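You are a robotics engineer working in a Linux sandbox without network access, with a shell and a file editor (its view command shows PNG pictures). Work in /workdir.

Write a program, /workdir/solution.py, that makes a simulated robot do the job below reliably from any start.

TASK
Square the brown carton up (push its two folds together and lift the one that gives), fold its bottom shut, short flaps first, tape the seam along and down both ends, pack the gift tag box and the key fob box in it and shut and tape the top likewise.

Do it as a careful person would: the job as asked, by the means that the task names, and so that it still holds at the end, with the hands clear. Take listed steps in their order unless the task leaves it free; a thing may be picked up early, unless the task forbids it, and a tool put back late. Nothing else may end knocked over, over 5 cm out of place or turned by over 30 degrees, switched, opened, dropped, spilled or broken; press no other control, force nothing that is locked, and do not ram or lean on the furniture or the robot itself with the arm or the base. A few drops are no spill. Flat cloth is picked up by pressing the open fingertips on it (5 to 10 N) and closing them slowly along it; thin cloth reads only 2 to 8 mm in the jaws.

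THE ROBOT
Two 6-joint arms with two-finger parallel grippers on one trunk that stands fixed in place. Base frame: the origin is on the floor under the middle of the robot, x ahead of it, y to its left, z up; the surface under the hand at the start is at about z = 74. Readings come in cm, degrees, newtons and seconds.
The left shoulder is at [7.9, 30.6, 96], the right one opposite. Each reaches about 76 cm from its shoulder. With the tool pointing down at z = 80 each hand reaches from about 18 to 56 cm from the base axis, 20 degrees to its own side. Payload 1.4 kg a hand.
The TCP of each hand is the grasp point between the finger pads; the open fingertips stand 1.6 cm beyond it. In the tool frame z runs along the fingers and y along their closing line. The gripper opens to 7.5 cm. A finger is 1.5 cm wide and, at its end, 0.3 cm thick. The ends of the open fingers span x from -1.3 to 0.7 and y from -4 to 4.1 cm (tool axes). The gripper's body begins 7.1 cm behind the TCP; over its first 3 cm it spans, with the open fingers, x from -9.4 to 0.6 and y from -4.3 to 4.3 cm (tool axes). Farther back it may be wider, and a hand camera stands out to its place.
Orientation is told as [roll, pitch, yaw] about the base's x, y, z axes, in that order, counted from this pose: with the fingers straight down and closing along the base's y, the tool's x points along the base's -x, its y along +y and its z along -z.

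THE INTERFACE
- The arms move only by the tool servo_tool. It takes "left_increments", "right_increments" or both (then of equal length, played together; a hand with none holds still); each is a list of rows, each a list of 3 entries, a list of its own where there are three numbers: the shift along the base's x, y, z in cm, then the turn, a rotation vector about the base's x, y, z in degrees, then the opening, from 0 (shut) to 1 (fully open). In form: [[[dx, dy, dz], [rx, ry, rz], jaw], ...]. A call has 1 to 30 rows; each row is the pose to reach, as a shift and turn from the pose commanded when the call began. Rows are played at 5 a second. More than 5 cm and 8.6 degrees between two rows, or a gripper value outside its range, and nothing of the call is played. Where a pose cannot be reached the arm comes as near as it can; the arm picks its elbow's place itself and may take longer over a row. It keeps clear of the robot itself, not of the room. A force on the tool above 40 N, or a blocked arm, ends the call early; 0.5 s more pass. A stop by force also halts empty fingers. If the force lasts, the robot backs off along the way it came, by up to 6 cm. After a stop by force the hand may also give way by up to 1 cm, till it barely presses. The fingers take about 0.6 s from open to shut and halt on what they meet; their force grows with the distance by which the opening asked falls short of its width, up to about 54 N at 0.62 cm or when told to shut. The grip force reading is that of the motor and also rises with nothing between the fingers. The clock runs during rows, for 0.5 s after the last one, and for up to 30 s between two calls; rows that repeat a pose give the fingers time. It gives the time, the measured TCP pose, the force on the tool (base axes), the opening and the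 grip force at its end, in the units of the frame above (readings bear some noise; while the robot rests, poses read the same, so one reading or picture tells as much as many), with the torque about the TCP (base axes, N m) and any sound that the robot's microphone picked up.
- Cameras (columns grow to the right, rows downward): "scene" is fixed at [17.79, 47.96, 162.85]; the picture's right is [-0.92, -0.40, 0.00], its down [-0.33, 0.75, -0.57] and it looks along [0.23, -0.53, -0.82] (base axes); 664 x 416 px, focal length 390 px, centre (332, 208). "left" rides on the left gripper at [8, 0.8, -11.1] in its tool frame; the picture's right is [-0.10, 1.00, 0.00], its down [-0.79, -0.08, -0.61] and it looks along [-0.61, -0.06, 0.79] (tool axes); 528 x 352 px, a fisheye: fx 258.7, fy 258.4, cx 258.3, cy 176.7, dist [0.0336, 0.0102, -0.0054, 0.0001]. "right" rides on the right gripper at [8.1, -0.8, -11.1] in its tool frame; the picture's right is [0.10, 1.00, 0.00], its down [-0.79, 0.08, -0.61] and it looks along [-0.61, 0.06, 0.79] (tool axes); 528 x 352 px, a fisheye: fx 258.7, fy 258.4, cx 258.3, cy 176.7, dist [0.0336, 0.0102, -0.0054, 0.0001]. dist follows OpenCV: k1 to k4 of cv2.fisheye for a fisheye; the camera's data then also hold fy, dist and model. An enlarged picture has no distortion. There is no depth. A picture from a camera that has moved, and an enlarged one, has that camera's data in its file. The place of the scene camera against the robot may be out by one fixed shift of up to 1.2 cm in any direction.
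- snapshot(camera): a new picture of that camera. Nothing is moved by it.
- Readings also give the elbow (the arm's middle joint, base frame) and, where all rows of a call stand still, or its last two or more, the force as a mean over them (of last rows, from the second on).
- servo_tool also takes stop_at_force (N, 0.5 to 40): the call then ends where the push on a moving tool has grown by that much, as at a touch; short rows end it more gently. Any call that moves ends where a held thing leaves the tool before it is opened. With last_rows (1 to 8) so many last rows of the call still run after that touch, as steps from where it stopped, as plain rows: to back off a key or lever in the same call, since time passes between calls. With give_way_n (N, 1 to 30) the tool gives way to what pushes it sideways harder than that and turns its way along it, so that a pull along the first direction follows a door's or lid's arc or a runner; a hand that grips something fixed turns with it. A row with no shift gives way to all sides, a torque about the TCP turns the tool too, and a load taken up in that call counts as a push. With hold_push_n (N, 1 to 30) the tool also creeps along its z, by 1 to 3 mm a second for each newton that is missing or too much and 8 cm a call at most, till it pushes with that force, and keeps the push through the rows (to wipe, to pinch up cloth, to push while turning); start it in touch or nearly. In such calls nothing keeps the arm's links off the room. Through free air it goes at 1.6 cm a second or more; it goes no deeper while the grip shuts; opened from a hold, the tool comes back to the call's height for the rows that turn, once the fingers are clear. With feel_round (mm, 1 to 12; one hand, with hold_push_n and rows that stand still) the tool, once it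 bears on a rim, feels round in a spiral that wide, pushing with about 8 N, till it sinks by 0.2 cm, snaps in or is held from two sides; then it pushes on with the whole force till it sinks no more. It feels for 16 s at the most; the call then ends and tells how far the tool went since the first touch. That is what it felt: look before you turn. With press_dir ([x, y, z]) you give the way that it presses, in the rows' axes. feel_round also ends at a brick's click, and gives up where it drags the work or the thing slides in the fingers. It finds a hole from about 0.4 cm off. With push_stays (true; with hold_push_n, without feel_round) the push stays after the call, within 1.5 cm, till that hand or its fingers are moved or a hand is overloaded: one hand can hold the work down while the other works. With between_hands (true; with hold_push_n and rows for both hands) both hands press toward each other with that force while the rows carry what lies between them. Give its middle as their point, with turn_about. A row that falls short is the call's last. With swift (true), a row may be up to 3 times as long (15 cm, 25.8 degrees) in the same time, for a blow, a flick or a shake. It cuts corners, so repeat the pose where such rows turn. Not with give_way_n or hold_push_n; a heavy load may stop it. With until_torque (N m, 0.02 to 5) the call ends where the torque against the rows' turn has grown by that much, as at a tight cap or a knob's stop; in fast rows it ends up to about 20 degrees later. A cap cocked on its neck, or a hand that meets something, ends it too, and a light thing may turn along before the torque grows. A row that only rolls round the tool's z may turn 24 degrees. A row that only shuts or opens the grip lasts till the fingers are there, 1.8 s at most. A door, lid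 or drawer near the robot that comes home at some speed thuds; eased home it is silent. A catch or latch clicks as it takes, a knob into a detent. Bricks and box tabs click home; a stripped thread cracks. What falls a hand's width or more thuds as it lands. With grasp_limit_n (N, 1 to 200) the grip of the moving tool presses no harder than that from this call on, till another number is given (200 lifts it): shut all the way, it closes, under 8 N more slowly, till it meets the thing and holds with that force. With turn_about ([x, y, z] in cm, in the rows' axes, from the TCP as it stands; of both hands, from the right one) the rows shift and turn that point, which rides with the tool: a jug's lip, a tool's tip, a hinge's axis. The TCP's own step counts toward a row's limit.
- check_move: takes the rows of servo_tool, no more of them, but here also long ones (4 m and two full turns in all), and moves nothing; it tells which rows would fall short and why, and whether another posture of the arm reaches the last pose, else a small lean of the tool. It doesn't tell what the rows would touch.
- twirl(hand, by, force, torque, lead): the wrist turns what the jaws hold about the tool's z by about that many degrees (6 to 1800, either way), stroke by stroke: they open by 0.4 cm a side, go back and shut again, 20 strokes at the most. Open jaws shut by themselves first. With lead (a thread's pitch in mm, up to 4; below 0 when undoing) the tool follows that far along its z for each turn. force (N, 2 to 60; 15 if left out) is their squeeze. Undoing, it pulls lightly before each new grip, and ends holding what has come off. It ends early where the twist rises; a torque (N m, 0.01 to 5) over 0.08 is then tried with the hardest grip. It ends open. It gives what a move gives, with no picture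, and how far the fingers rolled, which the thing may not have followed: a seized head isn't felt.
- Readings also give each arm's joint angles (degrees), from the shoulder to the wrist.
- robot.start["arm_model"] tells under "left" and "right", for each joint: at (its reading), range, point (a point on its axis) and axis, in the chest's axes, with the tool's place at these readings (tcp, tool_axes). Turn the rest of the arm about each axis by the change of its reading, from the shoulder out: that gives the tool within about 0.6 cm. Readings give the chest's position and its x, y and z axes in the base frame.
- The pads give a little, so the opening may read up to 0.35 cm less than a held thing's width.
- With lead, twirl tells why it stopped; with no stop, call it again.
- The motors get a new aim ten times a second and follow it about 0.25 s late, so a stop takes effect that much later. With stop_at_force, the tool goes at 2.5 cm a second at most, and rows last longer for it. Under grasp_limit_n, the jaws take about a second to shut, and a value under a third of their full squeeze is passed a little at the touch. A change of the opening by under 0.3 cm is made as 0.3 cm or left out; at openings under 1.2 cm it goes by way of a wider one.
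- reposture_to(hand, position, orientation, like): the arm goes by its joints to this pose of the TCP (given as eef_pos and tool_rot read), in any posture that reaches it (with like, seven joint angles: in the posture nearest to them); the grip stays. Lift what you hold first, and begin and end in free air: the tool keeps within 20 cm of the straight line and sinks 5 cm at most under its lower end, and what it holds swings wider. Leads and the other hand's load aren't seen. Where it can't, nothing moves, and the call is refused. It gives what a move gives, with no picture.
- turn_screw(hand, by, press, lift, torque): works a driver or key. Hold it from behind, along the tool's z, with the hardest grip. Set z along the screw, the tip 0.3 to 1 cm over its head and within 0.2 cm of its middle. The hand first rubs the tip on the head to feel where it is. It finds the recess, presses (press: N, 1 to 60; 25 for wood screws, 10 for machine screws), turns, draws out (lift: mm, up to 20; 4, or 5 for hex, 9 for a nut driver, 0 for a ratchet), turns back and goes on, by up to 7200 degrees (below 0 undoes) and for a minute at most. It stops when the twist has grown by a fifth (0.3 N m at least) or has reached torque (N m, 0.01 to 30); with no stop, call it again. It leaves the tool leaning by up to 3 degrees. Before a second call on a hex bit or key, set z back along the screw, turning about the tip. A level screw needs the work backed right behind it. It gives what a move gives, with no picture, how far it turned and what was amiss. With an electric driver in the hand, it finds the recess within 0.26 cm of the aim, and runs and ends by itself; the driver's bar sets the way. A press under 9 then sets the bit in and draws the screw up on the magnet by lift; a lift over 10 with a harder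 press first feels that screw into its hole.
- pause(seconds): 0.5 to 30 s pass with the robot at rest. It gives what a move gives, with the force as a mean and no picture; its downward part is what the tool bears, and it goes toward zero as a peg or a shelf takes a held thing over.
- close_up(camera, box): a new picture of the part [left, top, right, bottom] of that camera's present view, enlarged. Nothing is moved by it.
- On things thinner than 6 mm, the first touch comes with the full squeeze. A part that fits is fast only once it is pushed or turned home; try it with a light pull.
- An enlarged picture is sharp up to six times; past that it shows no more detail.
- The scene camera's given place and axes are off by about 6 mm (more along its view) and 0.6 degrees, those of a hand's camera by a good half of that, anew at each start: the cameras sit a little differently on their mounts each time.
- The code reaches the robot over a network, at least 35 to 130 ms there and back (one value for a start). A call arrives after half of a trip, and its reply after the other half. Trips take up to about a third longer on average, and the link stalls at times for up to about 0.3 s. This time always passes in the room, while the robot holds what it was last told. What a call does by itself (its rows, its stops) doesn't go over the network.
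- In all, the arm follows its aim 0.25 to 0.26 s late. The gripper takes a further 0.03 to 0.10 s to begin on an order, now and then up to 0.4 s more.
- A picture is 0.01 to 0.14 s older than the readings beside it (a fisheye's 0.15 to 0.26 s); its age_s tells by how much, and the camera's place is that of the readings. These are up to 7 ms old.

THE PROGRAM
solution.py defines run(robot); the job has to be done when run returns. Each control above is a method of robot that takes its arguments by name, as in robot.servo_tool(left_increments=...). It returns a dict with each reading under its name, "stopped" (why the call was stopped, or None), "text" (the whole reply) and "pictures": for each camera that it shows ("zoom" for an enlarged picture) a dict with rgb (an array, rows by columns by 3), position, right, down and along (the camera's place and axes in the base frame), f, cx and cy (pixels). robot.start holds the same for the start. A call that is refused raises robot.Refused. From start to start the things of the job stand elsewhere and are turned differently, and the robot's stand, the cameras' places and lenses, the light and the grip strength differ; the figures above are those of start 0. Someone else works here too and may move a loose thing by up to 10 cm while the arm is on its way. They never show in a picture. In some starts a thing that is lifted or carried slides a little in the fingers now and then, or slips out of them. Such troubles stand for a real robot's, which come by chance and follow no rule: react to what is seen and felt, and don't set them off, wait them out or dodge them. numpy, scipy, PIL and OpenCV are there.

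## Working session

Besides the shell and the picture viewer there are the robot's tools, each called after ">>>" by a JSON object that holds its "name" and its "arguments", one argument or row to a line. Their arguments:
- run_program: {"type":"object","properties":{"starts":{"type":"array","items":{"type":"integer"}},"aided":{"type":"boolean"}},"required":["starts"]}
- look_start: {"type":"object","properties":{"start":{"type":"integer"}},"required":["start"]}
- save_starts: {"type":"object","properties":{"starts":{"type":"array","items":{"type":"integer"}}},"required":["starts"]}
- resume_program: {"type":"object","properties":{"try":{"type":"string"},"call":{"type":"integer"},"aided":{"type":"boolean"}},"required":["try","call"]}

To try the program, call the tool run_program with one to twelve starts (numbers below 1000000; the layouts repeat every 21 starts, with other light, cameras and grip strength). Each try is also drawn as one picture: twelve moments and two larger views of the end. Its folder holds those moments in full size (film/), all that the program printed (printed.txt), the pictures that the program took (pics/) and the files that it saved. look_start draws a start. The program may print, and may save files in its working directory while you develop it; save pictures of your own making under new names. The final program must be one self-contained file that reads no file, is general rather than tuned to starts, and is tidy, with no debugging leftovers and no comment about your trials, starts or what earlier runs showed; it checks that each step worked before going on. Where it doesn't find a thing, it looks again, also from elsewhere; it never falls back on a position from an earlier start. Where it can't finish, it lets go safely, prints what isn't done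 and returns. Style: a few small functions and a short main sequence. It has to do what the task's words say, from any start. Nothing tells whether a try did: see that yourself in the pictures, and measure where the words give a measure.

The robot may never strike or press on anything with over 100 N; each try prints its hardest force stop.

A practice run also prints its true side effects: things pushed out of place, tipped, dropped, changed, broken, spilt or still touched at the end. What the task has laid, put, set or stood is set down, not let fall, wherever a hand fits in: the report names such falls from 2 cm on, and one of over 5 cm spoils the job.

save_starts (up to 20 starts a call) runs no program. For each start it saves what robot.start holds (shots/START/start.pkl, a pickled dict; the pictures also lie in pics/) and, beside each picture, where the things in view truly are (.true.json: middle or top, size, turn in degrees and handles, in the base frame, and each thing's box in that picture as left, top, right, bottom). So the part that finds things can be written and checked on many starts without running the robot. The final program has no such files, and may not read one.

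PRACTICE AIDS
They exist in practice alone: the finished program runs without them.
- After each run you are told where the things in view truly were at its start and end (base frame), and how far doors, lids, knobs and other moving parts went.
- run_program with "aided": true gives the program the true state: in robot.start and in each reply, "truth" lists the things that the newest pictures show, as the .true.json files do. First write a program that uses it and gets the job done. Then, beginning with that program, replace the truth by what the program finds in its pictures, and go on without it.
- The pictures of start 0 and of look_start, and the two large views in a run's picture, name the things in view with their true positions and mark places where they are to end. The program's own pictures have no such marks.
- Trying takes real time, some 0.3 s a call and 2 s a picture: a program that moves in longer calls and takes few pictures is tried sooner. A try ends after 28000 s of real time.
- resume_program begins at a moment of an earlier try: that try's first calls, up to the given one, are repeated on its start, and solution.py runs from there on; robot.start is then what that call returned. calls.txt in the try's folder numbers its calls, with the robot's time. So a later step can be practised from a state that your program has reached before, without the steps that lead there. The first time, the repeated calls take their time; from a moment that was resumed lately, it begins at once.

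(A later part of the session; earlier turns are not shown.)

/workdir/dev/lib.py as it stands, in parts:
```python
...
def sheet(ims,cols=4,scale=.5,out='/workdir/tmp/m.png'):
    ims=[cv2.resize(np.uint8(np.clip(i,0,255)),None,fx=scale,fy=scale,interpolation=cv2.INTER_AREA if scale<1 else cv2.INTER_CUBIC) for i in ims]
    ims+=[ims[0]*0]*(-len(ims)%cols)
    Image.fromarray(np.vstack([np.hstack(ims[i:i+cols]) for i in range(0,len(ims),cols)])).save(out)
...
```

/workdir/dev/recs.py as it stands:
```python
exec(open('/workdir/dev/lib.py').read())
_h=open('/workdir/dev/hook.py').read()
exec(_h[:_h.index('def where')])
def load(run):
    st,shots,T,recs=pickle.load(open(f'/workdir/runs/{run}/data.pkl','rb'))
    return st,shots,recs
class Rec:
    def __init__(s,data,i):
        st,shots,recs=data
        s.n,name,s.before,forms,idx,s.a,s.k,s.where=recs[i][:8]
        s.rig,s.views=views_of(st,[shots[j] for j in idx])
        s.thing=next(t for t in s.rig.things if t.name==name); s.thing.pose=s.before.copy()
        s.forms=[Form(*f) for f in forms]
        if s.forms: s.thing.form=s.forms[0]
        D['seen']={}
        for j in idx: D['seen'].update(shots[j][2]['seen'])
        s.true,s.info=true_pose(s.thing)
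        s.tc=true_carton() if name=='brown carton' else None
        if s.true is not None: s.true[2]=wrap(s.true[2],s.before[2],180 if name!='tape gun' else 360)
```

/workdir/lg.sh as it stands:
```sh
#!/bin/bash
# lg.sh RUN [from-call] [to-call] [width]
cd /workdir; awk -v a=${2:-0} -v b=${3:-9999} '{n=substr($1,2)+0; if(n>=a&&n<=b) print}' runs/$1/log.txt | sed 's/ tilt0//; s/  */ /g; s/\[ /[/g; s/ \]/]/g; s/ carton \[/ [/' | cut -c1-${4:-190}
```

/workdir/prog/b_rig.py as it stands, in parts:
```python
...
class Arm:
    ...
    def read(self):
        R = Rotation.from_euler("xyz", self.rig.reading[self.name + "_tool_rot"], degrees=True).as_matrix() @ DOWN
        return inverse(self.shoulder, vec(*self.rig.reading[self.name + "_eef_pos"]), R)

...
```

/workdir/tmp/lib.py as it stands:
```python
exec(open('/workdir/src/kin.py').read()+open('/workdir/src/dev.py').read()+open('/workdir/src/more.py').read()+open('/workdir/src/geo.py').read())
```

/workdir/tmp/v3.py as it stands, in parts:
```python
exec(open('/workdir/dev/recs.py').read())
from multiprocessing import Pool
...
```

```bash
cd /workdir; cat tmp/dryall.txt; ./lg.sh 089_start16 | grep -v "heard: rip$"
```

```text
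0 2 times [37, 225, 277, 415, 524, 705, 803, 913, 943] calls 435 pics 115 cpu 27
    NEAR make_room take:57 r brown carton 1.2
    NEAR make_room carry:82 r brown carton 1.2
    NEAR make_room slide:24 carton tape gun 0.4
    NEAR pack_boxe carry:82 l key fob box 0.3
1 2 times [38, 192, 246, 384, 495, 677, 775, 885, 916] calls 422 pics 113 cpu 31
    NEAR pack_boxe take:57 l brown carton 1.2
    NEAR pack_boxe carry:82 l key fob box 1.2
2 2 times [45, 184, 236, 374, 483, 665, 763, 873, 903] calls 413 pics 109 cpu 28
    NEAR make_room put_down:69 l key fob box 1.3
    NEAR pack_boxe carry:82 l key fob box 0.7
3 2 times [39, 195, 248, 386, 495, 679, 777, 885, 917] calls 423 pics 113 cpu 25
    NEAR make_room put_down:69 l gift tag box 1.3
    NEAR shut_bott centre:132 carton gift tag box 1.4
    NEAR pack_boxe take:57 l brown carton 1.2
    NEAR pack_boxe carry:82 l key fob box 1.1
4 2 times [39, 200, 253, 390, 501, 686, 784, 894, 924] calls 423 pics 113 cpu 29
    find_thin travel<find_things             margin   1.3 r4 apart  25.4 stand  16.2 shoulder  18.2
    NEAR pack_boxe take:57 l brown carton 1.4
    NEAR pack_boxe take:57 l key fob box 1.1
    NEAR pack_boxe carry:82 l key fob box 0.6
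5 2 times [40, 185, 237, 376, 486, 670, 768, 878, 908] calls 414 pics 109 cpu 30
    find_thin travel<find_things             margin   0.3 r4 apart  16.7 stand  17.2 shoulder  17.5
    NEAR make_room slide:24 carton tape gun 0.4
    NEAR pack_boxe take:57 l brown carton 0.9
6 2 times [45, 185, 238, 376, 485, 669, 768, 878, 908] calls 413 pics 109 cpu 31
    NEAR make_room carry:82 l gift tag box 1.2
    NEAR make_room put_down:69 l gift tag box 1.4
    NEAR pack_boxe take:57 l brown carton 1.3
    NEAR pack_boxe take:57 l key fob box 1.5
7 2 times [37, 196, 249, 387, 499, 682, 796, 907, 936] calls 434 pics 116 cpu 29
    shut_bott fold_short_flaps:256           margin  32.8 l4 apart   0.8 stand  22.0 shoulder  32.7
    NEAR make_room put_down:69 l gift tag box 1.0
    NEAR pack_boxe take:57 l key fob box 1.3
    NEAR pack_boxe carry:82 l key fob box 1.3
9 2 times [44, 200, 251, 387, 497, 678, 791, 900, 929] calls 435 pics 116 cpu 29
    NEAR make_room slide:24 carton tape gun 0.5
11 2 times [40, 202, 254, 391, 501, 683, 780, 891, 921] calls 423 pics 113 cpu 31
    NEAR make_room take:57 l gift tag box 1.5
    NEAR make_room carry:82 l gift tag box 1.5
    NEAR pack_boxe take:57 l key fob box 1.4
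12 2 times [37, 206, 257, 396, 506, 692, 791, 906, 936] calls 424 pics 113 cpu 37
    make_room travel<survey                  margin   1.2 r6 apart   6.0 stand   4.2 shoulder  12.4
    NEAR make_room carry:82 l brown carton 0.7
    NEAR make_room put_down:69 l key fob box 1.5
    NEAR pack_boxe take:57 l brown carton 1.4
14 2 times [43, 203, 256, 395, 506, 691, 789, 899, 931] calls 425 pics 113 cpu 36
    NEAR square_up meet_folds:54 r tape gun 1.5
    NEAR square_up meet_folds:57 r tape gun 1.5
    NEAR pack_boxe take:57 l key fob box 1.4
15 2 times [38, 195, 248, 387, 496, 678, 776, 886, 917] calls 422 pics 113 cpu 32
    NEAR make_room take:57 l gift tag box 0.6
    NEAR make_room carry:82 l gift tag box 1.5
    NEAR shut_bott tumble:152 r tape gun 1.5
    NEAR pack_boxe take:57 l brown carton 0.4
    NEAR pack_boxe carry:82 l key fob box 0.9
16 2 times [39, 182, 235, 374, 484, 668, 766, 876, 906] calls 413 pics 110 cpu 29
    NEAR make_room put_down:69 l gift tag box 1.4
    NEAR pack_boxe take:57 l brown carton 1.0
18 2 times [42, 179, 233, 371, 479, 663, 761, 871, 901] calls 413 pics 109 cpu 28
    shut_bott fold_short_flaps:256           margin  31.5 l4 apart   0.8 stand  22.0 shoulder  32.6
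    NEAR make_room carry:82 l gift tag box 1.4
    NEAR make_room put_down:69 l gift tag box 1.0
    NEAR make_room slide:24 carton tape gun 0.4
    NEAR shut_bott tumble:152 r tape gun 1.4
    NEAR pack_boxe carry:82 l key fob box 1.0
19 2 times [38, 179, 232, 370, 478, 662, 761, 872, 903] calls 412 pics 109 cpu 36
    NEAR shut_bott tumble:152 carton gift tag box 1.4
    NEAR pack_boxe take:57 l brown carton 1.2
    NEAR pack_boxe take:57 l key fob box 1.5
[0 0s] ===== finding the things
[34 45s] calib 0.93 L[0.5 1.1 -0.1 -1. -0.3 0.4 -0. 0.2 -0.4] R[-1.3 -0.1 0.5 3.5 1.5 0.8 0. -0.2 -0.4] [39.6 -12.2 -90.1] err [0. 0.1 -0.6] z74.6 th2 
[37 50s] find<find_things #0 60/0.95 d10.0 gun [34.1 -48.4 18.4] err [-0.6 -0.2 1.4] 
[40 54s] find<find_things #1 47/0.90 d1.2 tag [52. 12. 9.9] err [0.2 0.1 0.9] z77.7
[43 57s] find<find_things #2 73/1.00 d1.5 fob [34.1 26.6 -65.7] err [-0.2 0.1 -0.7] z77.0
[43 57s] ===== making room
[48 68s] confirm<take #3 78/1.00 d0.5 tag [51.5 12.1 8.1] err [-0.3 0.2 -0.9] z77.7
[56 84s] relocate<make_room #4 82/1.00 d0.1 tag [60.9 12.4 -12.2] err [-0.2 0.5 -1.2] z77.7
[61 92s] confirm<take #5 73/1.00 d0.1 fob [34.2 26.6 -65.1] err [-0.1 0.1 -0.1] z77.0
[69 110s] relocate<make_room #6 75/1.00 d0.8 fob [59.8 21.7 -12.] err [-0.4 0.5 -1.] z77.0
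[75 118s] confirm<slide #7 244/0.88 d0.2 [39.6 -12.4 -89.9] err [0. -0.1 -0.4] z74.6 th2 
[76 124s] slide l miss[-0.2 -0.1 -0.4] r miss[-0.2 -0.1 -0.2] [39.8 -10.1 -89.7] z74.6 th2 
[82 133s] find<lay_out #8 268/0.99 d1.2 [39.9 -10.2 -90.2] err [0.2 -0.1 -0.6] z74.6 th2 
[87 143s] confirm<take #9 80/0.99 d0.9 gun [33.3 -48.8 17.2] err [-1.4 -0.6 0.2] 
[95 162s] relocate<make_room #10 82/0.99 d0.8 gun [46.4 -46.6 -101.1] err [-0.6 0.1 -0.1] 
[137 233s] calib 0.90 L[0.3 0.9 0.1 -1. -0.4 0. -0. 0.2 -0.] R[-0.3 -0.3 1.1 2.8 1.5 1.1 0. -0.2 -0.2] [39.8 -10. -89.9] err [0. 0.2 -0.2] z74.6 th2 
[137 233s] ===== squaring the carton up
[143 243s] confirm<meet_folds #11 207/0.85 d0.4 [39.5 -10.3 -89.8] err [-0.3 -0.1 -0.1] z74.6 th2 
[152 259s] push_folds l miss[-0.1 -0.3 0.2] r miss[-0.4 0.5 -0.] [39.6 -9.5 -90.3] z75.2 th6 
[153 261s] push_folds l miss[-0.2 -0.5 0.2] r miss[-0.5 0.7 0.3] [39.6 -9.5 -90.3] z75.3 th7 
[154 265s] push_folds l miss[-0.1 -0.1 0.1] r miss[0. -0.8 -0.3] [39.8 -9.1 -89.9] z78.1 tilt7 th11 
[156 275s] push_folds l miss[-0.1 0.4 0.1] r miss[-0. -1.1 1.5] [39.6 2.3 -91.1] z80.6 tilt3 th135 
[158 287s] push_folds l miss[-0.1 0.3 0.1] r miss[-0.5 -0.2 0.6] [39.5 -5.8 -90.9] z81.2 th65 
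[159 289s] push_folds l miss[-0.1 0. -0.3] r miss[0. 0. 0.] [39.4 -5.8 -90.9] z81.2 th65 
[165 297s] find<square_up #12 282/0.87 d1.7 ly65,0,0,0 [39.5 -5.9 -91.6] err [0. -0.1 -0.7] z81.2 th65 
[165 297s] ===== folding the bottom shut
[171 309s] confirm<centre #13 206/0.58 d0.1 ly66,0,0,0 [39.3 -5.8 -91.1] err [-0.1 -0. -0.2] z81.2 th65 
[172 316s] centre l miss[-0.1 0.1 0.] r miss[-0.1 0. 0.1] [41.8 -4.2 -92.5] z81.6 th74 
[178 324s] find<turn_to #14 271/0.79 d1.4 ly73,0,0,0 [42. -4.3 -92.1] err [0.2 -0.1 0.3] z81.6 th74 
[184 335s] confirm<tumble #15 194/0.57 d0.7 ly74,0,0,0 [41.7 -3.6 -90.1] err [-0.1 0.6 2.3] z81.6 th74 
[185 339s] tumble l miss[-0.3 -0.2 0.4] r miss[-0.1 0.2 0.4] [42.1 -4.4 -92.] z81.9 th89 
[186 345s] tumble l miss[-0.3 -0.2 -0.] r miss[-0.1 0. 0.] [41.8 -1.2 -90.1] z87.7 tilt3 th90 
[187 348s] tumble l miss[-0.1 -0. 0.2] r miss[-0.1 0.1 0.1] [41.9 -1.2 -90.5] z86.6 th90 
[188 349s] tumble l miss[-0.1 -0. 0.1] r miss[0. 0.1 0.1] [41.9 -1.2 -90.5] z86.6 th90 
[194 357s] find<turn_to #16 251/0.81 d0.7 st88,-3,-0,-6 [41.9 -1.3 89.4] err [0. -0.2 -0.1] z86.6 th90 
[200 365s] confirm<fold_short_flaps #17 241/0.65 d0.5 st88,-5,-1,-9 [42.1 -0.8 89.7] err [0.2 0.3 0.2] z86.6 th90 
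[201 373s] fold_short_flaps l miss[-0.1 0.1 0.5] r miss[-0.3 -0. 0.4] [42.1 -1.4 -90.5] z86.6 th90 RB168 LB168
[203 387s] fold_short_flaps l miss[-0.2 0.3 -0.6] r miss[-0.2 -0.1 -0.6] [42. -1.4 -90.4] z86.6 th90 RB106 LB107
[204 390s] fold_short_flaps l miss[0. 0.1 -0.4] [42. -1.4 -90.4] z86.6 th90 RB105 LB102
[207 392s] find<fold_flaps #18 157/0.92 d0.4 st89,-3,1,98 [41.9 -0.5 89.4] err [-0. 0.8 -0.2] z86.6 th90 RB105 LB102
[210 396s] confirm<take_flap #19 100/0.87 d0.8 st90,0,-1,98 [42.3 -1.3 90.6] err [0.3 0.1 1.1] z86.6 th90 RB105 LB102
[213 403s] crease l miss[-0. 0.2 0.3] [41.8 -1.4 -89.3] z86.8 tilt1 th89 RB108 BB29 LB102
[216 412s] drag_by_flap l miss[-0.3 0.2 0.5] [50.6 -19.2 -83.5] z86.9 tilt2 th87 RB102 BB28 LB102
[217 415s] crease l miss[-0. 0. 0.4] [51.1 -19.5 -83.6] z86.8 tilt1 th87 RB102 BB82 LB102
[219 424s] crease l miss[0.1 0. -0.] [51.2 -19.6 -82.8] z86.7 th87 RB102 BB44 LB102
[227 433s] find<fold_flaps #20 252/0.81 d0.3 st88,44,-0,99 [51.4 -19.8 97.6] err [0.2 -0.2 0.3] z86.6 th87 RB102 BB44 LB102
[231 438s] confirm<take_flap #21 121/0.76 d0.3 st89,40,-0,98 [51.7 -19.7 98.2] err [0.5 -0.1 1.] z86.6 th87 RB102 BB44 LB102
[234 444s] drag_by_flap l miss[0. -0.1 0.3] [50.8 -19.4 -82.6] z86.7 th88 RB102 BB44 LB102
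[235 446s] crease l miss[1. -0.1 1.7] [52. -19.3 -81.9] z87.7 tilt6 th91 FB19 RB102 BB44 LB102
[236 448s] crease l miss[0.3 -0. 0.8] [51.3 -19.4 -82.] z87.2 tilt3 th88 FB79 RB102 BB44 LB102
[238 456s] crease l miss[-0. 0.1 0.] [51. -19.1 -82.7] z86.7 th87 FB43 RB102 BB44 LB102
[239 461s] drag_by_flap l miss[0. 0.1 0.1] [44.7 -2.3 -17.5] z86.8 tilt1 th87 FB43 RB102 BB44 LB102
[247 470s] find<fold_flaps #22 303/0.90 d0.4 st88,59,46,98 [45.1 -1.8 161.2] err [0.2 0.2 -0.4] z86.6 th87 FB43 RB102 BB45 LB102
[247 470s] ===== taping the bottom
[250 474s] confirm<shut_flaps #23 124/0.82 d0.3 st88,48,46,101 [45.3 -1.6 161.1] err [0.4 0.3 -0.6] z86.6 th87 FB43 RB102 BB45 LB102
[251 481s] shut_flaps l miss[-0.6 0.5 -0.4] [44.8 -1.9 -18.3] z86.6 th87 FB91 RB102 BB91 LB102
[254 483s] find<tape_shut #24 143/0.97 d0.1 st88,92,91,102 [45.2 -1.7 161.3] err [0.4 0.2 -0.4] z86.6 th87 FB91 RB102 BB91 LB102
[257 488s] confirm<take #25 91/0.86 d0.8 gun [46.9 -47.2 -99.8] err [-0.1 -0.5 1.2] 
[262 506s] run_tape r miss[-0.1 -0.1 -0.3] [44.8 -1.9 -18.3] z86.6 th87 FB91 RB102 BB91 LB102
[263 508s] run_tape<tape_shut heard: rip, rip
[263 508s] run_tape r miss[-0.4 0. 0.5] [44.8 -1.9 -18.3] z86.6 th87 FB91 RB102 BB91 LB102
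[264 514s] run_tape r miss[0.1 -0.1 -0.5] [44.8 -1.9 -18.3] z86.6 th87 FB91 RB102 BB91 LB102
[265 517s] run_tape r miss[0.5 -0.2 -0.5] [44.8 -1.9 -18.3] z86.6 th87 FB91 RB102 BB91 LB102
[266 522s] run_tape l miss[0.1 0. -0.] [44.8 -1.9 -18.3] z86.6 th87 FB91 RB102 BB91 LB102
[268 531s] run_tape<tape_shut heard: rip, rip, rip, rip
[269 538s] run_tape<tape_shut heard: rip, rip, rip
[270 540s] run_tape r miss[0.2 -0.1 -0.3] [44.8 -1.9 -18.3] z86.6 th87 FB90 RB102 BB91 LB102
[272 546s] run_tape l miss[-0.3 0.3 -0.2] [44.8 -1.9 -18.3] z86.6 th87 FB90 RB102 BB91 LB102
[273 551s] run_tape r miss[0. -0. 0.3] [44.8 -1.9 -18.3] z86.6 th87 FB90 RB102 BB91 LB102
[274 557s] run_tape<tape_shut heard: snap, rip, rip
[274 557s] run_tape r miss[0.9 0.2 5.6] [44.8 -1.9 -18.3] z86.6 th87 FB90 RB102 BB91 LB102
[275 558s] run_tape r miss[0.1 0.3 0.8] [44.8 -1.9 -18.3] z86.6 th87 FB90 RB102 BB91 LB102
[276 562s] run_tape l miss[-0.1 0. -0.1] [44.8 -1.9 -18.3] z86.6 th87 FB90 RB102 BB91 LB102
[278 568s] run_tape<tape_shut heard: snap
[278 568s] run_tape r miss[-0.1 0.1 0.2] [44.8 -1.9 -18.3] z86.6 th87 FB90 RB102 BB91 LB102
[285 584s] find<tape_shut #26 80/0.90 d1.4 gun [46.6 -47.3 -100.9] err [-0.1 -0.5 1.1] 
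[291 591s] find<tape_shut #27 314/0.86 d0.3 st88,89,88,98 [45.1 -1.9 162.2] err [0.3 -0. 0.5] z86.6 th87 FB90 RB102 BB91 LB102
[291 591s] ===== packing the boxes
[297 600s] confirm<centre #28 245/0.74 d0.4 st89,89,88,98 [44.7 -2. 162.2] err [-0.1 -0.1 0.5] z86.6 th87 FB90 BB91 LB102
[298 606s] centre l miss[-0.1 0. -0.4] r miss[-0.1 0.1 0.1] [45.6 -2. -0.1] z86.6 th87 FB90 BB91 LB102
[304 612s] find<turn_to #29 295/0.82 d1.7 st88,88,87,98 [45.8 -2.1 180.] err [0.1 -0.1 0.1] z86.6 th87 FB90 RB102 BB91 LB102
[310 622s] confirm<tumble #30 175/0.64 d0.5 st87,88,87,98 [45.4 -1.7 179.6] err [-0.2 0.3 -0.3] z86.6 th87 FB90 BB91 LB102
[311 626s] tumble l miss[-0.2 -0.1 0.2] r miss[-0.1 0.2 0.4] [45.8 -2.2 -0.1] z86.6 th87 FB90 BB91 LB102
[312 631s] tumble l miss[-0.1 -0.1 -0.1] r miss[-0.2 0.1 -0.2] [43.7 -2.1 0.2] z86.7 tilt5 th87 FB90 BB90 LB102
[313 634s] tumble l miss[-0.2 -0.1 -0.1] r miss[-0. 0. -0.1] [43.8 -2. -1.1] z85.4 tilt3 th87 FB90 BB90 LB101
[314 635s] tumble l miss[-0. 0. -0.] r miss[-0. 0.1 -0.1] [43.8 -2. -1.1] z85.4 tilt3 th87 FB90 BB90 LB101
[320 643s] find<turn_to #31 258/0.82 d0.3 on90,90,89,98 [43.9 -1.7 178.8] err [0.1 0.2 -0.1] z85.4 tilt3 th87 FB90 RB101 BB90 LB101
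[326 652s] confirm<tumble #32 161/0.74 d0.5 on90,90,89,98 [43.7 -2.2 178.5] err [-0. -0.2 -0.4] z85.4 tilt3 th87 FB90 BB90 LB101
[327 656s] tumble l miss[-0.4 -0.1 0.2] r miss[-0. 0.2 0.3] [43.9 -1.9 0.2] z85.5 tilt3 th87 FB90 BB90 LB101
[328 661s] tumble l miss[-0.3 -0.1 -0.2] r miss[-0.1 0.1 0.] [44.6 -2.1 178.] z80.8 tilt5 th87 FB90 BB90 LB101
[329 664s] tumble l miss[-0.2 -0.1 -0.2] r miss[-0.1 0.3 -0.1] [44.8 -2.1 179.4] z79.2 th87 FB90 BB90 LB101
[330 665s] tumble l miss[-0.1 -0. -0.2] r miss[-0.1 0.1 -0.] [44.8 -2.1 179.4] z79.2 th87 FB90 BB90 LB101
[336 673s] find<turn_to #33 299/0.90 d0.4 st93,1,0,-2 [44.9 -2. 179.8] err [0.1 0.1 0.3] z79.2 th87 FB90 RB101 BB90 LB101
[339 677s] find<pack #34 39/0.78 d0.1 tag [61. 12.4 -11.7] err [-0.1 0.5 -0.7] z77.7
[344 686s] confirm<take #35 80/1.00 d0.2 tag [60.9 12.3 -12.] err [-0.2 0.4 -1.] z77.7
[352 704s] relocate<pack #36 85/0.99 d2.0 tag [44.9 20.4 -0.7] err [-0.4 0.4 0.3] z77.7
[357 711s] confirm<take #37 80/1.00 d0.2 tag [45.1 20.3 -0.8] err [-0.2 0.3 0.2] z77.7
[365 725s] relocate<pack #38 81/1.00 d0.0 tag [43. 21. -0.3] err [-0.3 0.3 -0.3] z77.7
```

View /workdir/runs/089_start16/film.png

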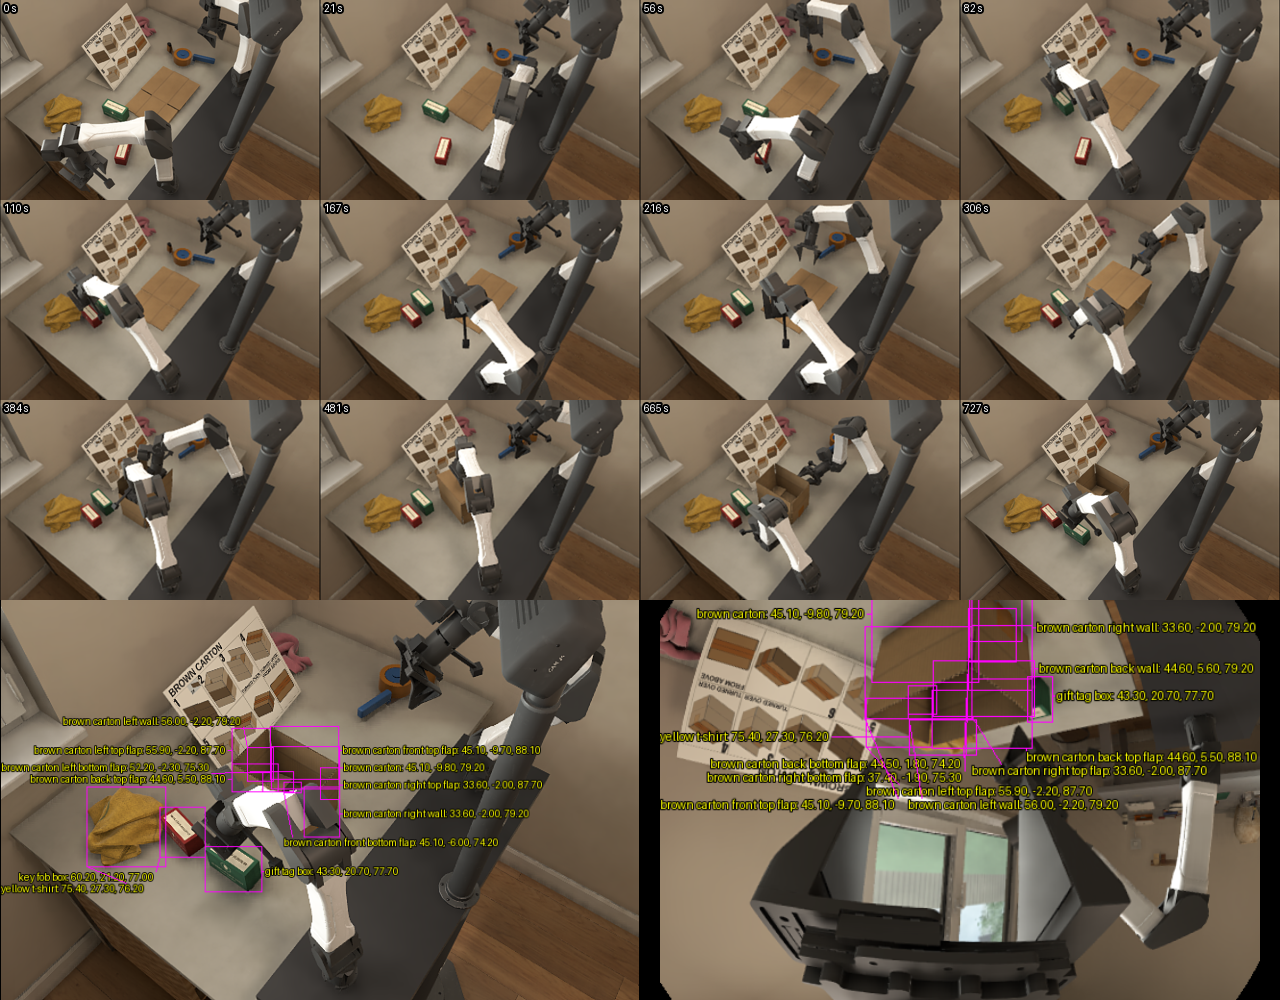

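```bash
cd /workdir; ./lg.sh 089_start16 258 285 120| sed 's/\[44.8.*//' | grep -v "miss"; ./lg.sh 089_start8 | sed 's/z86.6 th87 FB9. RB10. BB9. LB10.//' | grep -v " tumble\|push_folds l miss.*th[0-9] $\|^.* crease"
```

```text
[262 506s] run_tape<tape_shut heard: rip
[263 508s] run_tape<tape_shut heard: rip, rip
[264 514s] run_tape<tape_shut heard: rip
[265 517s] run_tape<tape_shut heard: rip
[268 531s] run_tape<tape_shut heard: rip, rip, rip, rip
[269 538s] run_tape<tape_shut heard: rip, rip, rip
[270 540s] run_tape<tape_shut heard: rip
[272 546s] run_tape<tape_shut heard: rip
[274 557s] run_tape<tape_shut heard: snap, rip, rip
[278 568s] run_tape<tape_shut heard: snap
[285 584s] find<tape_shut #26 80/0.90 d1.4 gun [46.6 -47.3 -100.9] err [-0.1 -0.5 1.1] 
[0 0s] ===== finding the things
[25 26s] calib 0.82 L[0. -0. -0. 0.5 -1.6 0.3 -0. -0. -0.] R[-0.1 -0. -0.9 4. -2.1 -1.6 0. 0. 0.1] [53.8 -40.3 -106.1] err [0.1 0.7 1.1] z74.6 th2 
[28 30s] find<find_things #0 42/0.88 d12.0 tape gun [47. -64.3 -20.8] no truth
[31 34s] find<find_things #1 58/1.00 d2.0 tag [62.1 -7.5 40.1] err [0.1 -0.3 2.1] z77.7
[34 36s] find<find_things #2 63/1.00 d1.0 fob [50.7 6.1 83.5] err [-0.2 -0. 1.5] z77.0
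[34 36s] ===== making room
[39 47s] confirm<take #3 74/1.00 d0.1 fob [50.6 6.1 82.7] err [-0.3 -0. 0.7] z77.0
[47 64s] relocate<make_room #4 76/1.00 d0.4 fob [60.6 21.2 167.4] err [-0. -0.1 0.4] z77.0
[52 73s] confirm<take #5 40/0.56 d0.9 tag [61.7 -6.7 39.6] err [-0.3 0.5 1.6] z77.7
[60 91s] relocate<make_room #6 42/0.57 d0.4 tag [50.4 12. -1.2] err [-0.9 0.6 -0.2] z77.7
[65 100s] confirm<take #7 81/1.00 d1.2 tag [51.3 11.1 -0.2] err [-0. -0.3 0.8] z77.7
[73 115s] relocate<make_room #8 80/1.00 d0.3 tag [61.1 12.2 -11.9] err [0.2 -0.1 1.1] z77.7
[77 123s] confirm<slide #9 97/0.61 d0.7 [54.5 -40.4 -106.3] err [0.8 0.6 1.] z74.6 th2 
[79 136s] slide r miss[-0.1 -0.3 -0.3] [41.6 -12.4 -104.7] z74.6 th2 
[85 142s] find<lay_out #10 165/0.67 d3.3 [41.6 -11.9 -103.6] err [-0.1 0.5 1.1] z74.6 th2 
[91 150s] NOT FOUND confirm<slide #11 134/0.44 d0.0 [41.6 -11.9 -103.6] err [-0.1 0.5 1.1] z74.6 th2 
[91 150s] Trouble: the brown carton has been moved
[99 161s] find<lay_out #12 153/0.53 d0.4 [42. -11.8 -103.2] err [0.4 0.6 1.5] z74.6 th2 
[105 168s] confirm<slide #13 146/0.49 d0.3 [41.7 -12.1 -102.8] err [0.1 0.3 1.9] z74.6 th2 
[106 175s] slide l miss[-0.2 0. -0.3] r miss[-0.1 -0.1 -0.3] [40.3 -9.8 -89.8] z74.6 th2 
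[112 181s] find<lay_out #14 164/0.58 d1.4 [40.3 -10.3 -88.9] err [0.1 -0.5 1.] z74.6 th2 
[117 193s] confirm<take #15 92/1.00 d2.3 gun [48.8 -65.7 -20.9] err [1.7 -0.6 2.1] 
[117 193s] Trouble: the tape gun has been moved
[122 198s] find<relocate #16 78/1.00 d0.5 gun [48.4 -65.4 -20.9] err [1.3 -0.3 2.1] 
[127 210s] confirm<take #17 83/0.97 d0.6 gun [48.8 -65.8 -20.7] err [1.7 -0.7 2.3] 
[135 226s] relocate<make_room #18 76/0.99 d0.7 gun [47.1 -45.3 -101.1] err [0.2 -0.5 1.9] 
[179 300s] calib 0.81 L[-0. 0.6 -0.5 0.6 -1.2 1.3 -0.1 0.3 0.1] R[-0.6 0.3 -0. 3. -1.5 -1.1 0.1 -0.3 -0.2] [40.1 -9.7 -89.9] err [-0.1 0.1 -0.1] z74.6 th2 
[179 300s] ===== squaring the carton up
[185 311s] confirm<meet_folds #19 193/0.77 d0.5 [40. -10.2 -90.6] err [-0.3 -0.4 -0.7] z74.6 th2 
[196 331s] push_folds l miss[0.1 -0.1 0.1] r miss[0.1 -0.8 -0.4] [40.3 -8.9 -90.1] z78.0 tilt7 th11 
[198 342s] push_folds l miss[0.1 0.3 0.1] r miss[0. -1.1 1.7] [40.3 2.4 -91.3] z80.5 tilt3 th135 
[200 353s] push_folds l miss[0.1 0.3 0.1] r miss[-0.1 0.1 -0.1] [40.1 -2.4 -91.3] z81.9 th91 
[201 355s] push_folds l miss[-0.1 -0. -0.3] r miss[0. 0. 0.1] [40.1 -2.4 -91.3] z81.9 th91 
[207 363s] find<square_up #20 163/0.51 d1.0 ly86,0,0,0 [40. -3. -92.3] err [-0.1 -0.3 -1.3] z81.9 th89 
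[207 363s] ===== folding the bottom shut
[213 376s] confirm<centre #21 255/0.62 d0.3 ly90,0,0,0 [40.1 -2.7 -89.5] err [-0. 0. 1.6] z81.9 th89 
[214 382s] centre l miss[-0. 0. 0.] r miss[-0.1 0. 0.1] [40.4 -4.3 -89.7] z81.8 th84 
[220 389s] find<turn_to #22 223/0.66 d3.2 ly84,0,0,0 [40.3 -4.2 -89.4] err [-0. 0.1 0.3] z81.8 th84 
[226 398s] confirm<centre #23 269/0.65 d0.1 ly86,0,0,0 [40.4 -4.3 -88.] err [0. -0. 1.8] z81.8 th84 
[227 405s] centre l miss[-0.1 0.1 -0.2] r miss[-0.1 -0. 0.1] [40.4 -4.5 -89.5] z81.8 th84 
[233 411s] find<turn_to #24 234/0.68 d3.1 ly83,0,0,0 [40.4 -4.4 -89.4] err [-0. 0.1 0.1] z81.8 th84 
[239 420s] confirm<centre #25 266/0.63 d0.1 ly84,0,0,0 [40.4 -4.5 -87.8] err [0. -0. 1.8] z81.8 th84 
[240 427s] centre l miss[-0.2 -0.1 -0.3] r miss[-0.1 -0. 0.] [40.3 -4.6 -90.] z81.8 th83 
[246 433s] find<turn_to #26 227/0.68 d3.2 ly83,0,0,0 [40.4 -4.5 -89.9] err [0. 0.1 0.1] z81.8 th83 
[252 442s] confirm<centre #27 266/0.64 d0.1 ly84,0,0,0 [40.4 -4.6 -88.3] err [0. 0. 1.7] z81.8 th83 
[253 449s] centre l miss[-0.2 -0. -0.2] r miss[-0.1 0. 0.1] [41.2 -4.5 -88.4] z81.6 th74 
[259 455s] find<turn_to #28 238/0.70 d2.4 ly74,0,0,0 [41.2 -4.3 -88.3] err [-0. 0.1 0.1] z81.6 th74 
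[265 466s] confirm<centre #29 259/0.65 d0.1 ly75,0,0,0 [41.2 -4.4 -87.1] err [-0. 0. 1.2] z81.6 th74 
[266 472s] centre l miss[0.1 -0.1 0.1] r miss[-0.1 0.1 -0.] [43.2 -4.3 -90.6] z81.6 th74 
[272 480s] find<turn_to #30 250/0.74 d0.4 ly74,0,0,0 [43.2 -4.3 -90.9] err [0. 0. -0.3] z81.6 th74 
[278 491s] confirm<tumble #31 215/0.62 d0.4 ly75,0,0,0 [43.3 -3.9 -87.7] err [0. 0.5 2.8] z81.6 th74 
[288 512s] find<turn_to #32 230/0.73 d0.4 st89,-1,-2,-3 [42.1 -0.9 88.7] err [0.2 0.3 0.3] z86.6 th91 
[294 519s] confirm<fold_short_flaps #33 283/0.78 d0.2 st89,-2,-1,-6 [42.1 -0.7 89.] err [0.3 0.5 0.6] z86.6 th91 
[295 526s] fold_short_flaps l miss[-0.2 0. 0.5] r miss[-0.3 -0. 0.4] [42.2 -0.9 -91.4] z86.6 th91 RB168 LB167
[297 540s] fold_short_flaps l miss[-0.1 0.2 -0.5] r miss[-0.2 -0.3 -0.5] [42.1 -1. -91.3] z86.6 th91 RB106 LB108
[298 543s] fold_short_flaps l miss[-0. -0.1 -0.3] [42.1 -1. -91.3] z86.6 th91 RB106 LB102
[301 545s] find<fold_flaps #34 150/0.93 d0.1 st90,-3,2,98 [42.1 -0.7 87.6] err [0.1 0.2 -1.1] z86.6 th91 RB106 LB102
[304 549s] confirm<take_flap #35 91/0.95 d0.3 st90,-0,-1,98 [42. -1. 89.3] err [-0. -0.1 0.6] z86.6 th91 RB106 LB102
[310 565s] drag_by_flap l miss[-0.2 0.1 0.6] [50.9 -18.8 -83.3] z86.9 tilt2 th87 RB102 BB28 LB102
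[321 585s] find<fold_flaps #36 274/0.87 d0.1 st89,43,-1,98 [51.4 -19.5 98.] err [0. -0.3 0.4] z86.6 th87 RB102 BB44 LB102
[325 591s] confirm<take_flap #37 122/0.79 d0.2 st90,39,-1,97 [51.6 -19.5 98.4] err [0.2 -0.2 0.8] z86.6 th87 RB102 BB44 LB102
[328 597s] drag_by_flap l miss[-0. 0.1 0.1] [51.1 -19. -82.3] z86.7 th87 RB102 BB44 LB102
[333 614s] drag_by_flap l miss[0. -0. 0.] [44.8 -2.1 -17.6] z86.7 th87 FB43 RB102 BB43 LB102
[341 622s] find<fold_flaps #38 286/0.84 d0.7 st89,58,44,97 [44.9 -1.6 161.4] err [0. 0.2 0.1] z86.6 th87 FB43 RB102 BB46 LB102
[341 622s] ===== taping the bottom
[344 626s] confirm<shut_flaps #39 130/0.84 d0.3 st88,48,44,102 [45.2 -1.4 161.4] err [0.3 0.3 -0.] z86.6 th87 FB43 RB102 BB46 LB102
[345 633s] shut_flaps l miss[-0.6 0.4 -0.3] [44.9 -1.6 -18.6] 
[348 635s] find<tape_shut #40 113/0.86 d0.1 st88,91,79,102 [45.2 -1.4 161.2] err [0.3 0.2 -0.2] 
[351 640s] confirm<take #41 100/0.88 d0.1 gun [47. -45.3 -102.4] err [0.1 -0.5 0.6] 
[356 654s] run_tape<tape_shut heard: rip
[356 654s] run_tape r miss[-0. -0.1 -0.1] [44.9 -1.6 -18.6] 
[357 657s] run_tape<tape_shut heard: rip, rip
[357 657s] run_tape r miss[-0.3 -0. 0.3] [44.9 -1.6 -18.6] 
[358 663s] run_tape r miss[-0. -0. -0.5] [44.9 -1.6 -18.6] 
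[359 666s] run_tape<tape_shut heard: rip
[359 666s] run_tape r miss[0.6 -0.2 -0.4] [44.9 -1.6 -18.6] 
[360 671s] run_tape l miss[0. -0. -0.1] [44.9 -1.6 -18.6] 
[362 680s] run_tape<tape_shut heard: rip, rip, rip, rip
[363 686s] run_tape<tape_shut heard: rip, rip, rip
[364 688s] run_tape<tape_shut heard: rip
[364 688s] run_tape r miss[0.2 -0.2 -0.2] [44.9 -1.6 -18.6] 
[366 694s] run_tape l miss[-0.1 0.3 -0.2] [44.9 -1.6 -18.6] 
[367 699s] run_tape r miss[0.1 0. 0.2] [44.9 -1.6 -18.6] 
[368 704s] run_tape<tape_shut heard: rip
[368 704s] run_tape r miss[0.1 0. 0.2] [44.9 -1.6 -18.6] 
[369 706s] run_tape r miss[-0. -0.1 -0.1] [44.9 -1.6 -18.6] 
[370 709s] run_tape l miss[0. -0.1 -0.1] [44.9 -1.6 -18.5] 
[372 715s] run_tape<tape_shut heard: snap
[372 715s] run_tape r miss[-0. -0.2 0.1] [44.9 -1.6 -18.5] 
[379 731s] find<tape_shut #42 85/0.89 d0.4 gun [46.9 -46.4 -101.5] err [-0. -0.4 0.5] 
[385 738s] find<tape_shut #43 274/0.75 d0.5 st88,89,89,97 [45. -1.8 161.6] err [0.2 -0.2 0.1] 
[388 742s] confirm<shut_flaps #44 98/0.76 d0.3 st88,90,89,97 [45.1 -1.5 160.8] err [0.2 0.1 -0.6] 
[389 749s] shut_flaps l miss[-1.7 0.9 -0.3] [45.1 -1.3 -18.8] 
[392 751s] find<tape_shut #45 110/0.72 d0.5 st88,89,84,98 [45.4 -1.1 161.8] err [0.4 0.1 0.6] 
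[395 755s] confirm<take #46 98/0.87 d0.1 gun [47. -46.4 -101.5] err [0.1 -0.4 0.5] 
[400 776s] run_tape<tape_shut heard: rip
[400 776s] run_tape r miss[-0. -0.1 -0.1] [45. -1.2 -18.7] z86.6 th87 FB91 BB91 LB102
[401 778s] run_tape<tape_shut heard: rip, rip
[401 778s] run_tape r miss[-0.3 0. 0.2] [45. -1.2 -18.7] z86.6 th87 FB91 BB91 LB102
[402 784s] run_tape r miss[0.1 -0.1 -0.6] [45. -1.2 -18.7] z86.6 th87 FB91 BB91 LB102
[403 787s] run_tape<tape_shut heard: rip
[403 787s] run_tape r miss[0.5 -0.4 -0.5] [45. -1.2 -18.7] z86.6 th87 FB91 BB91 LB102
[404 792s] run_tape l miss[0.1 0.1 -0.1] [45.1 -1.2 -18.7] z86.6 th87 FB91 BB91 LB102
[406 801s] run_tape<tape_shut heard: rip, rip, rip, rip
[407 808s] run_tape<tape_shut heard: rip, rip, rip, rip
[408 809s] run_tape<tape_shut heard: rip
[408 809s] run_tape r miss[0.3 -0.1 -0.2] [45.1 -1.2 -18.6] z86.6 th87 FB90 BB91 LB102
[410 815s] run_tape l miss[-0.2 0.4 -0.1] [45.1 -1.2 -18.6] z86.6 th87 FB90 BB91 LB102
[411 820s] run_tape r miss[0.1 -0. 0.1] [45.1 -1.2 -18.6] z86.6 th87 FB90 BB91 LB102
[412 826s] run_tape<tape_shut heard: rip, rip
[412 826s] run_tape r miss[-0. 0. 0.2] [45.1 -1.3 -18.7] z86.6 th87 FB90 BB91 LB102
[413 827s] run_tape r miss[-0.1 -0.1 -0.2] [45.1 -1.3 -18.7] z86.6 th87 FB90 BB91 LB102
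[414 831s] run_tape l miss[-0. 0.1 -0.1] [45.1 -1.3 -18.8] z86.6 th87 FB90 BB91 LB102
[416 837s] run_tape<tape_shut heard: snap
[416 837s] run_tape r miss[0.1 -0. 0.] [45.1 -1.3 -18.8] z86.6 th87 FB90 BB91 LB102
[423 853s] find<tape_shut #47 83/0.89 d1.1 gun [46.5 -47. -100.3] err [0. -0.4 0.7] 
[429 860s] find<tape_shut #48 306/0.81 d0.4 st88,89,89,97 [45.2 -1.4 161.6] err [0.1 -0.1 0.3] 
[429 860s] ===== packing the boxes
[435 869s] confirm<centre #49 281/0.84 d0.1 st88,89,89,97 [45.2 -1.4 162.4] err [0.1 -0.1 1.1] z86.6 th87 FB90 BB91 LB102
[436 875s] centre l miss[-0.1 -0. -0.5] r miss[0.1 0. -0.] [46.1 -2.1 -0.2] z86.6 th87 FB90 BB91 LB102
[442 881s] find<turn_to #50 275/0.79 d1.5 st89,87,85,97 [46. -2. 179.] err [-0.1 0.1 -0.8] 
[448 890s] confirm<tumble #51 203/0.75 d0.3 st88,87,85,97 [46.1 -2.3 179.3] err [0.1 -0.2 -0.5] z86.6 th87 FB90 BB91 LB102
[458 911s] find<turn_to #52 308/0.86 d0.7 on90,90,90,97 [43.3 -1.8 177.6] err [-0.1 0.2 0.4] z85.3 tilt3 th87 FB90 RB101 BB90 LB101
[464 920s] confirm<tumble #53 147/0.67 d0.9 on90,90,90,97 [43.3 -2.7 179.1] err [-0.2 -0.8 2.] z85.3 tilt3 th87 FB90 BB90 LB101
[474 941s] find<turn_to #54 293/0.86 d0.1 st93,-0,-1,-0 [44.5 -2.1 178.6] err [-0.2 0.1 0.1] z79.2 th87 FB90 BB90 LB100
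[477 946s] find<pack #55 32/0.63 d0.4 tag [60.9 12.6 -13.3] err [-0. 0.3 -0.3] z77.7
[482 955s] confirm<take #56 78/1.00 d0.1 tag [60.8 12.6 -13.2] err [-0.1 0.3 -0.2] z77.7
[490 972s] relocate<pack #57 80/1.00 d0.2 tag [43.1 20.8 -0.3] err [-0.1 0.3 -0.3] z77.7
```

```bash
cd /workdir; cat > dev/shots.py <<'E'
"""shots.py RUN:call,call ... -> tmp/m.png of the raw pictures at those calls (turned upright)"""
exec(open('/workdir/dev/recs.py').read())
ims=[]; A=[a for a in sys.argv[1:] if ':' in a]; O=[a for a in sys.argv[1:] if ':' not in a]
for a in A:
    run,c=a.split(':'); shots=load(run)[1]; lo,hi=(map(int,c.split('-'))) if '-' in c else (0,0)
    for h,p,r in shots:
        if (lo<=r['n']<=hi) if hi else str(r['n']) in c.split(','):
            im=np.ascontiguousarray(np.uint8(p['rgb'])[::-1,::-1]); cv2.putText(im,f"{run[-2:]} {r['n']} {h}",(40,24),0,.7,(255,255,0),2); ims.append(im)
sheet(ims,int(O[0]) if O else 3,float(O[1]) if len(O)>1 else 1.2)
E
python3 dev/shots.py 089_start16:286-297 089_start8:380-385 089_start8:424-435 3 1.1
```

```text
(no output)
```

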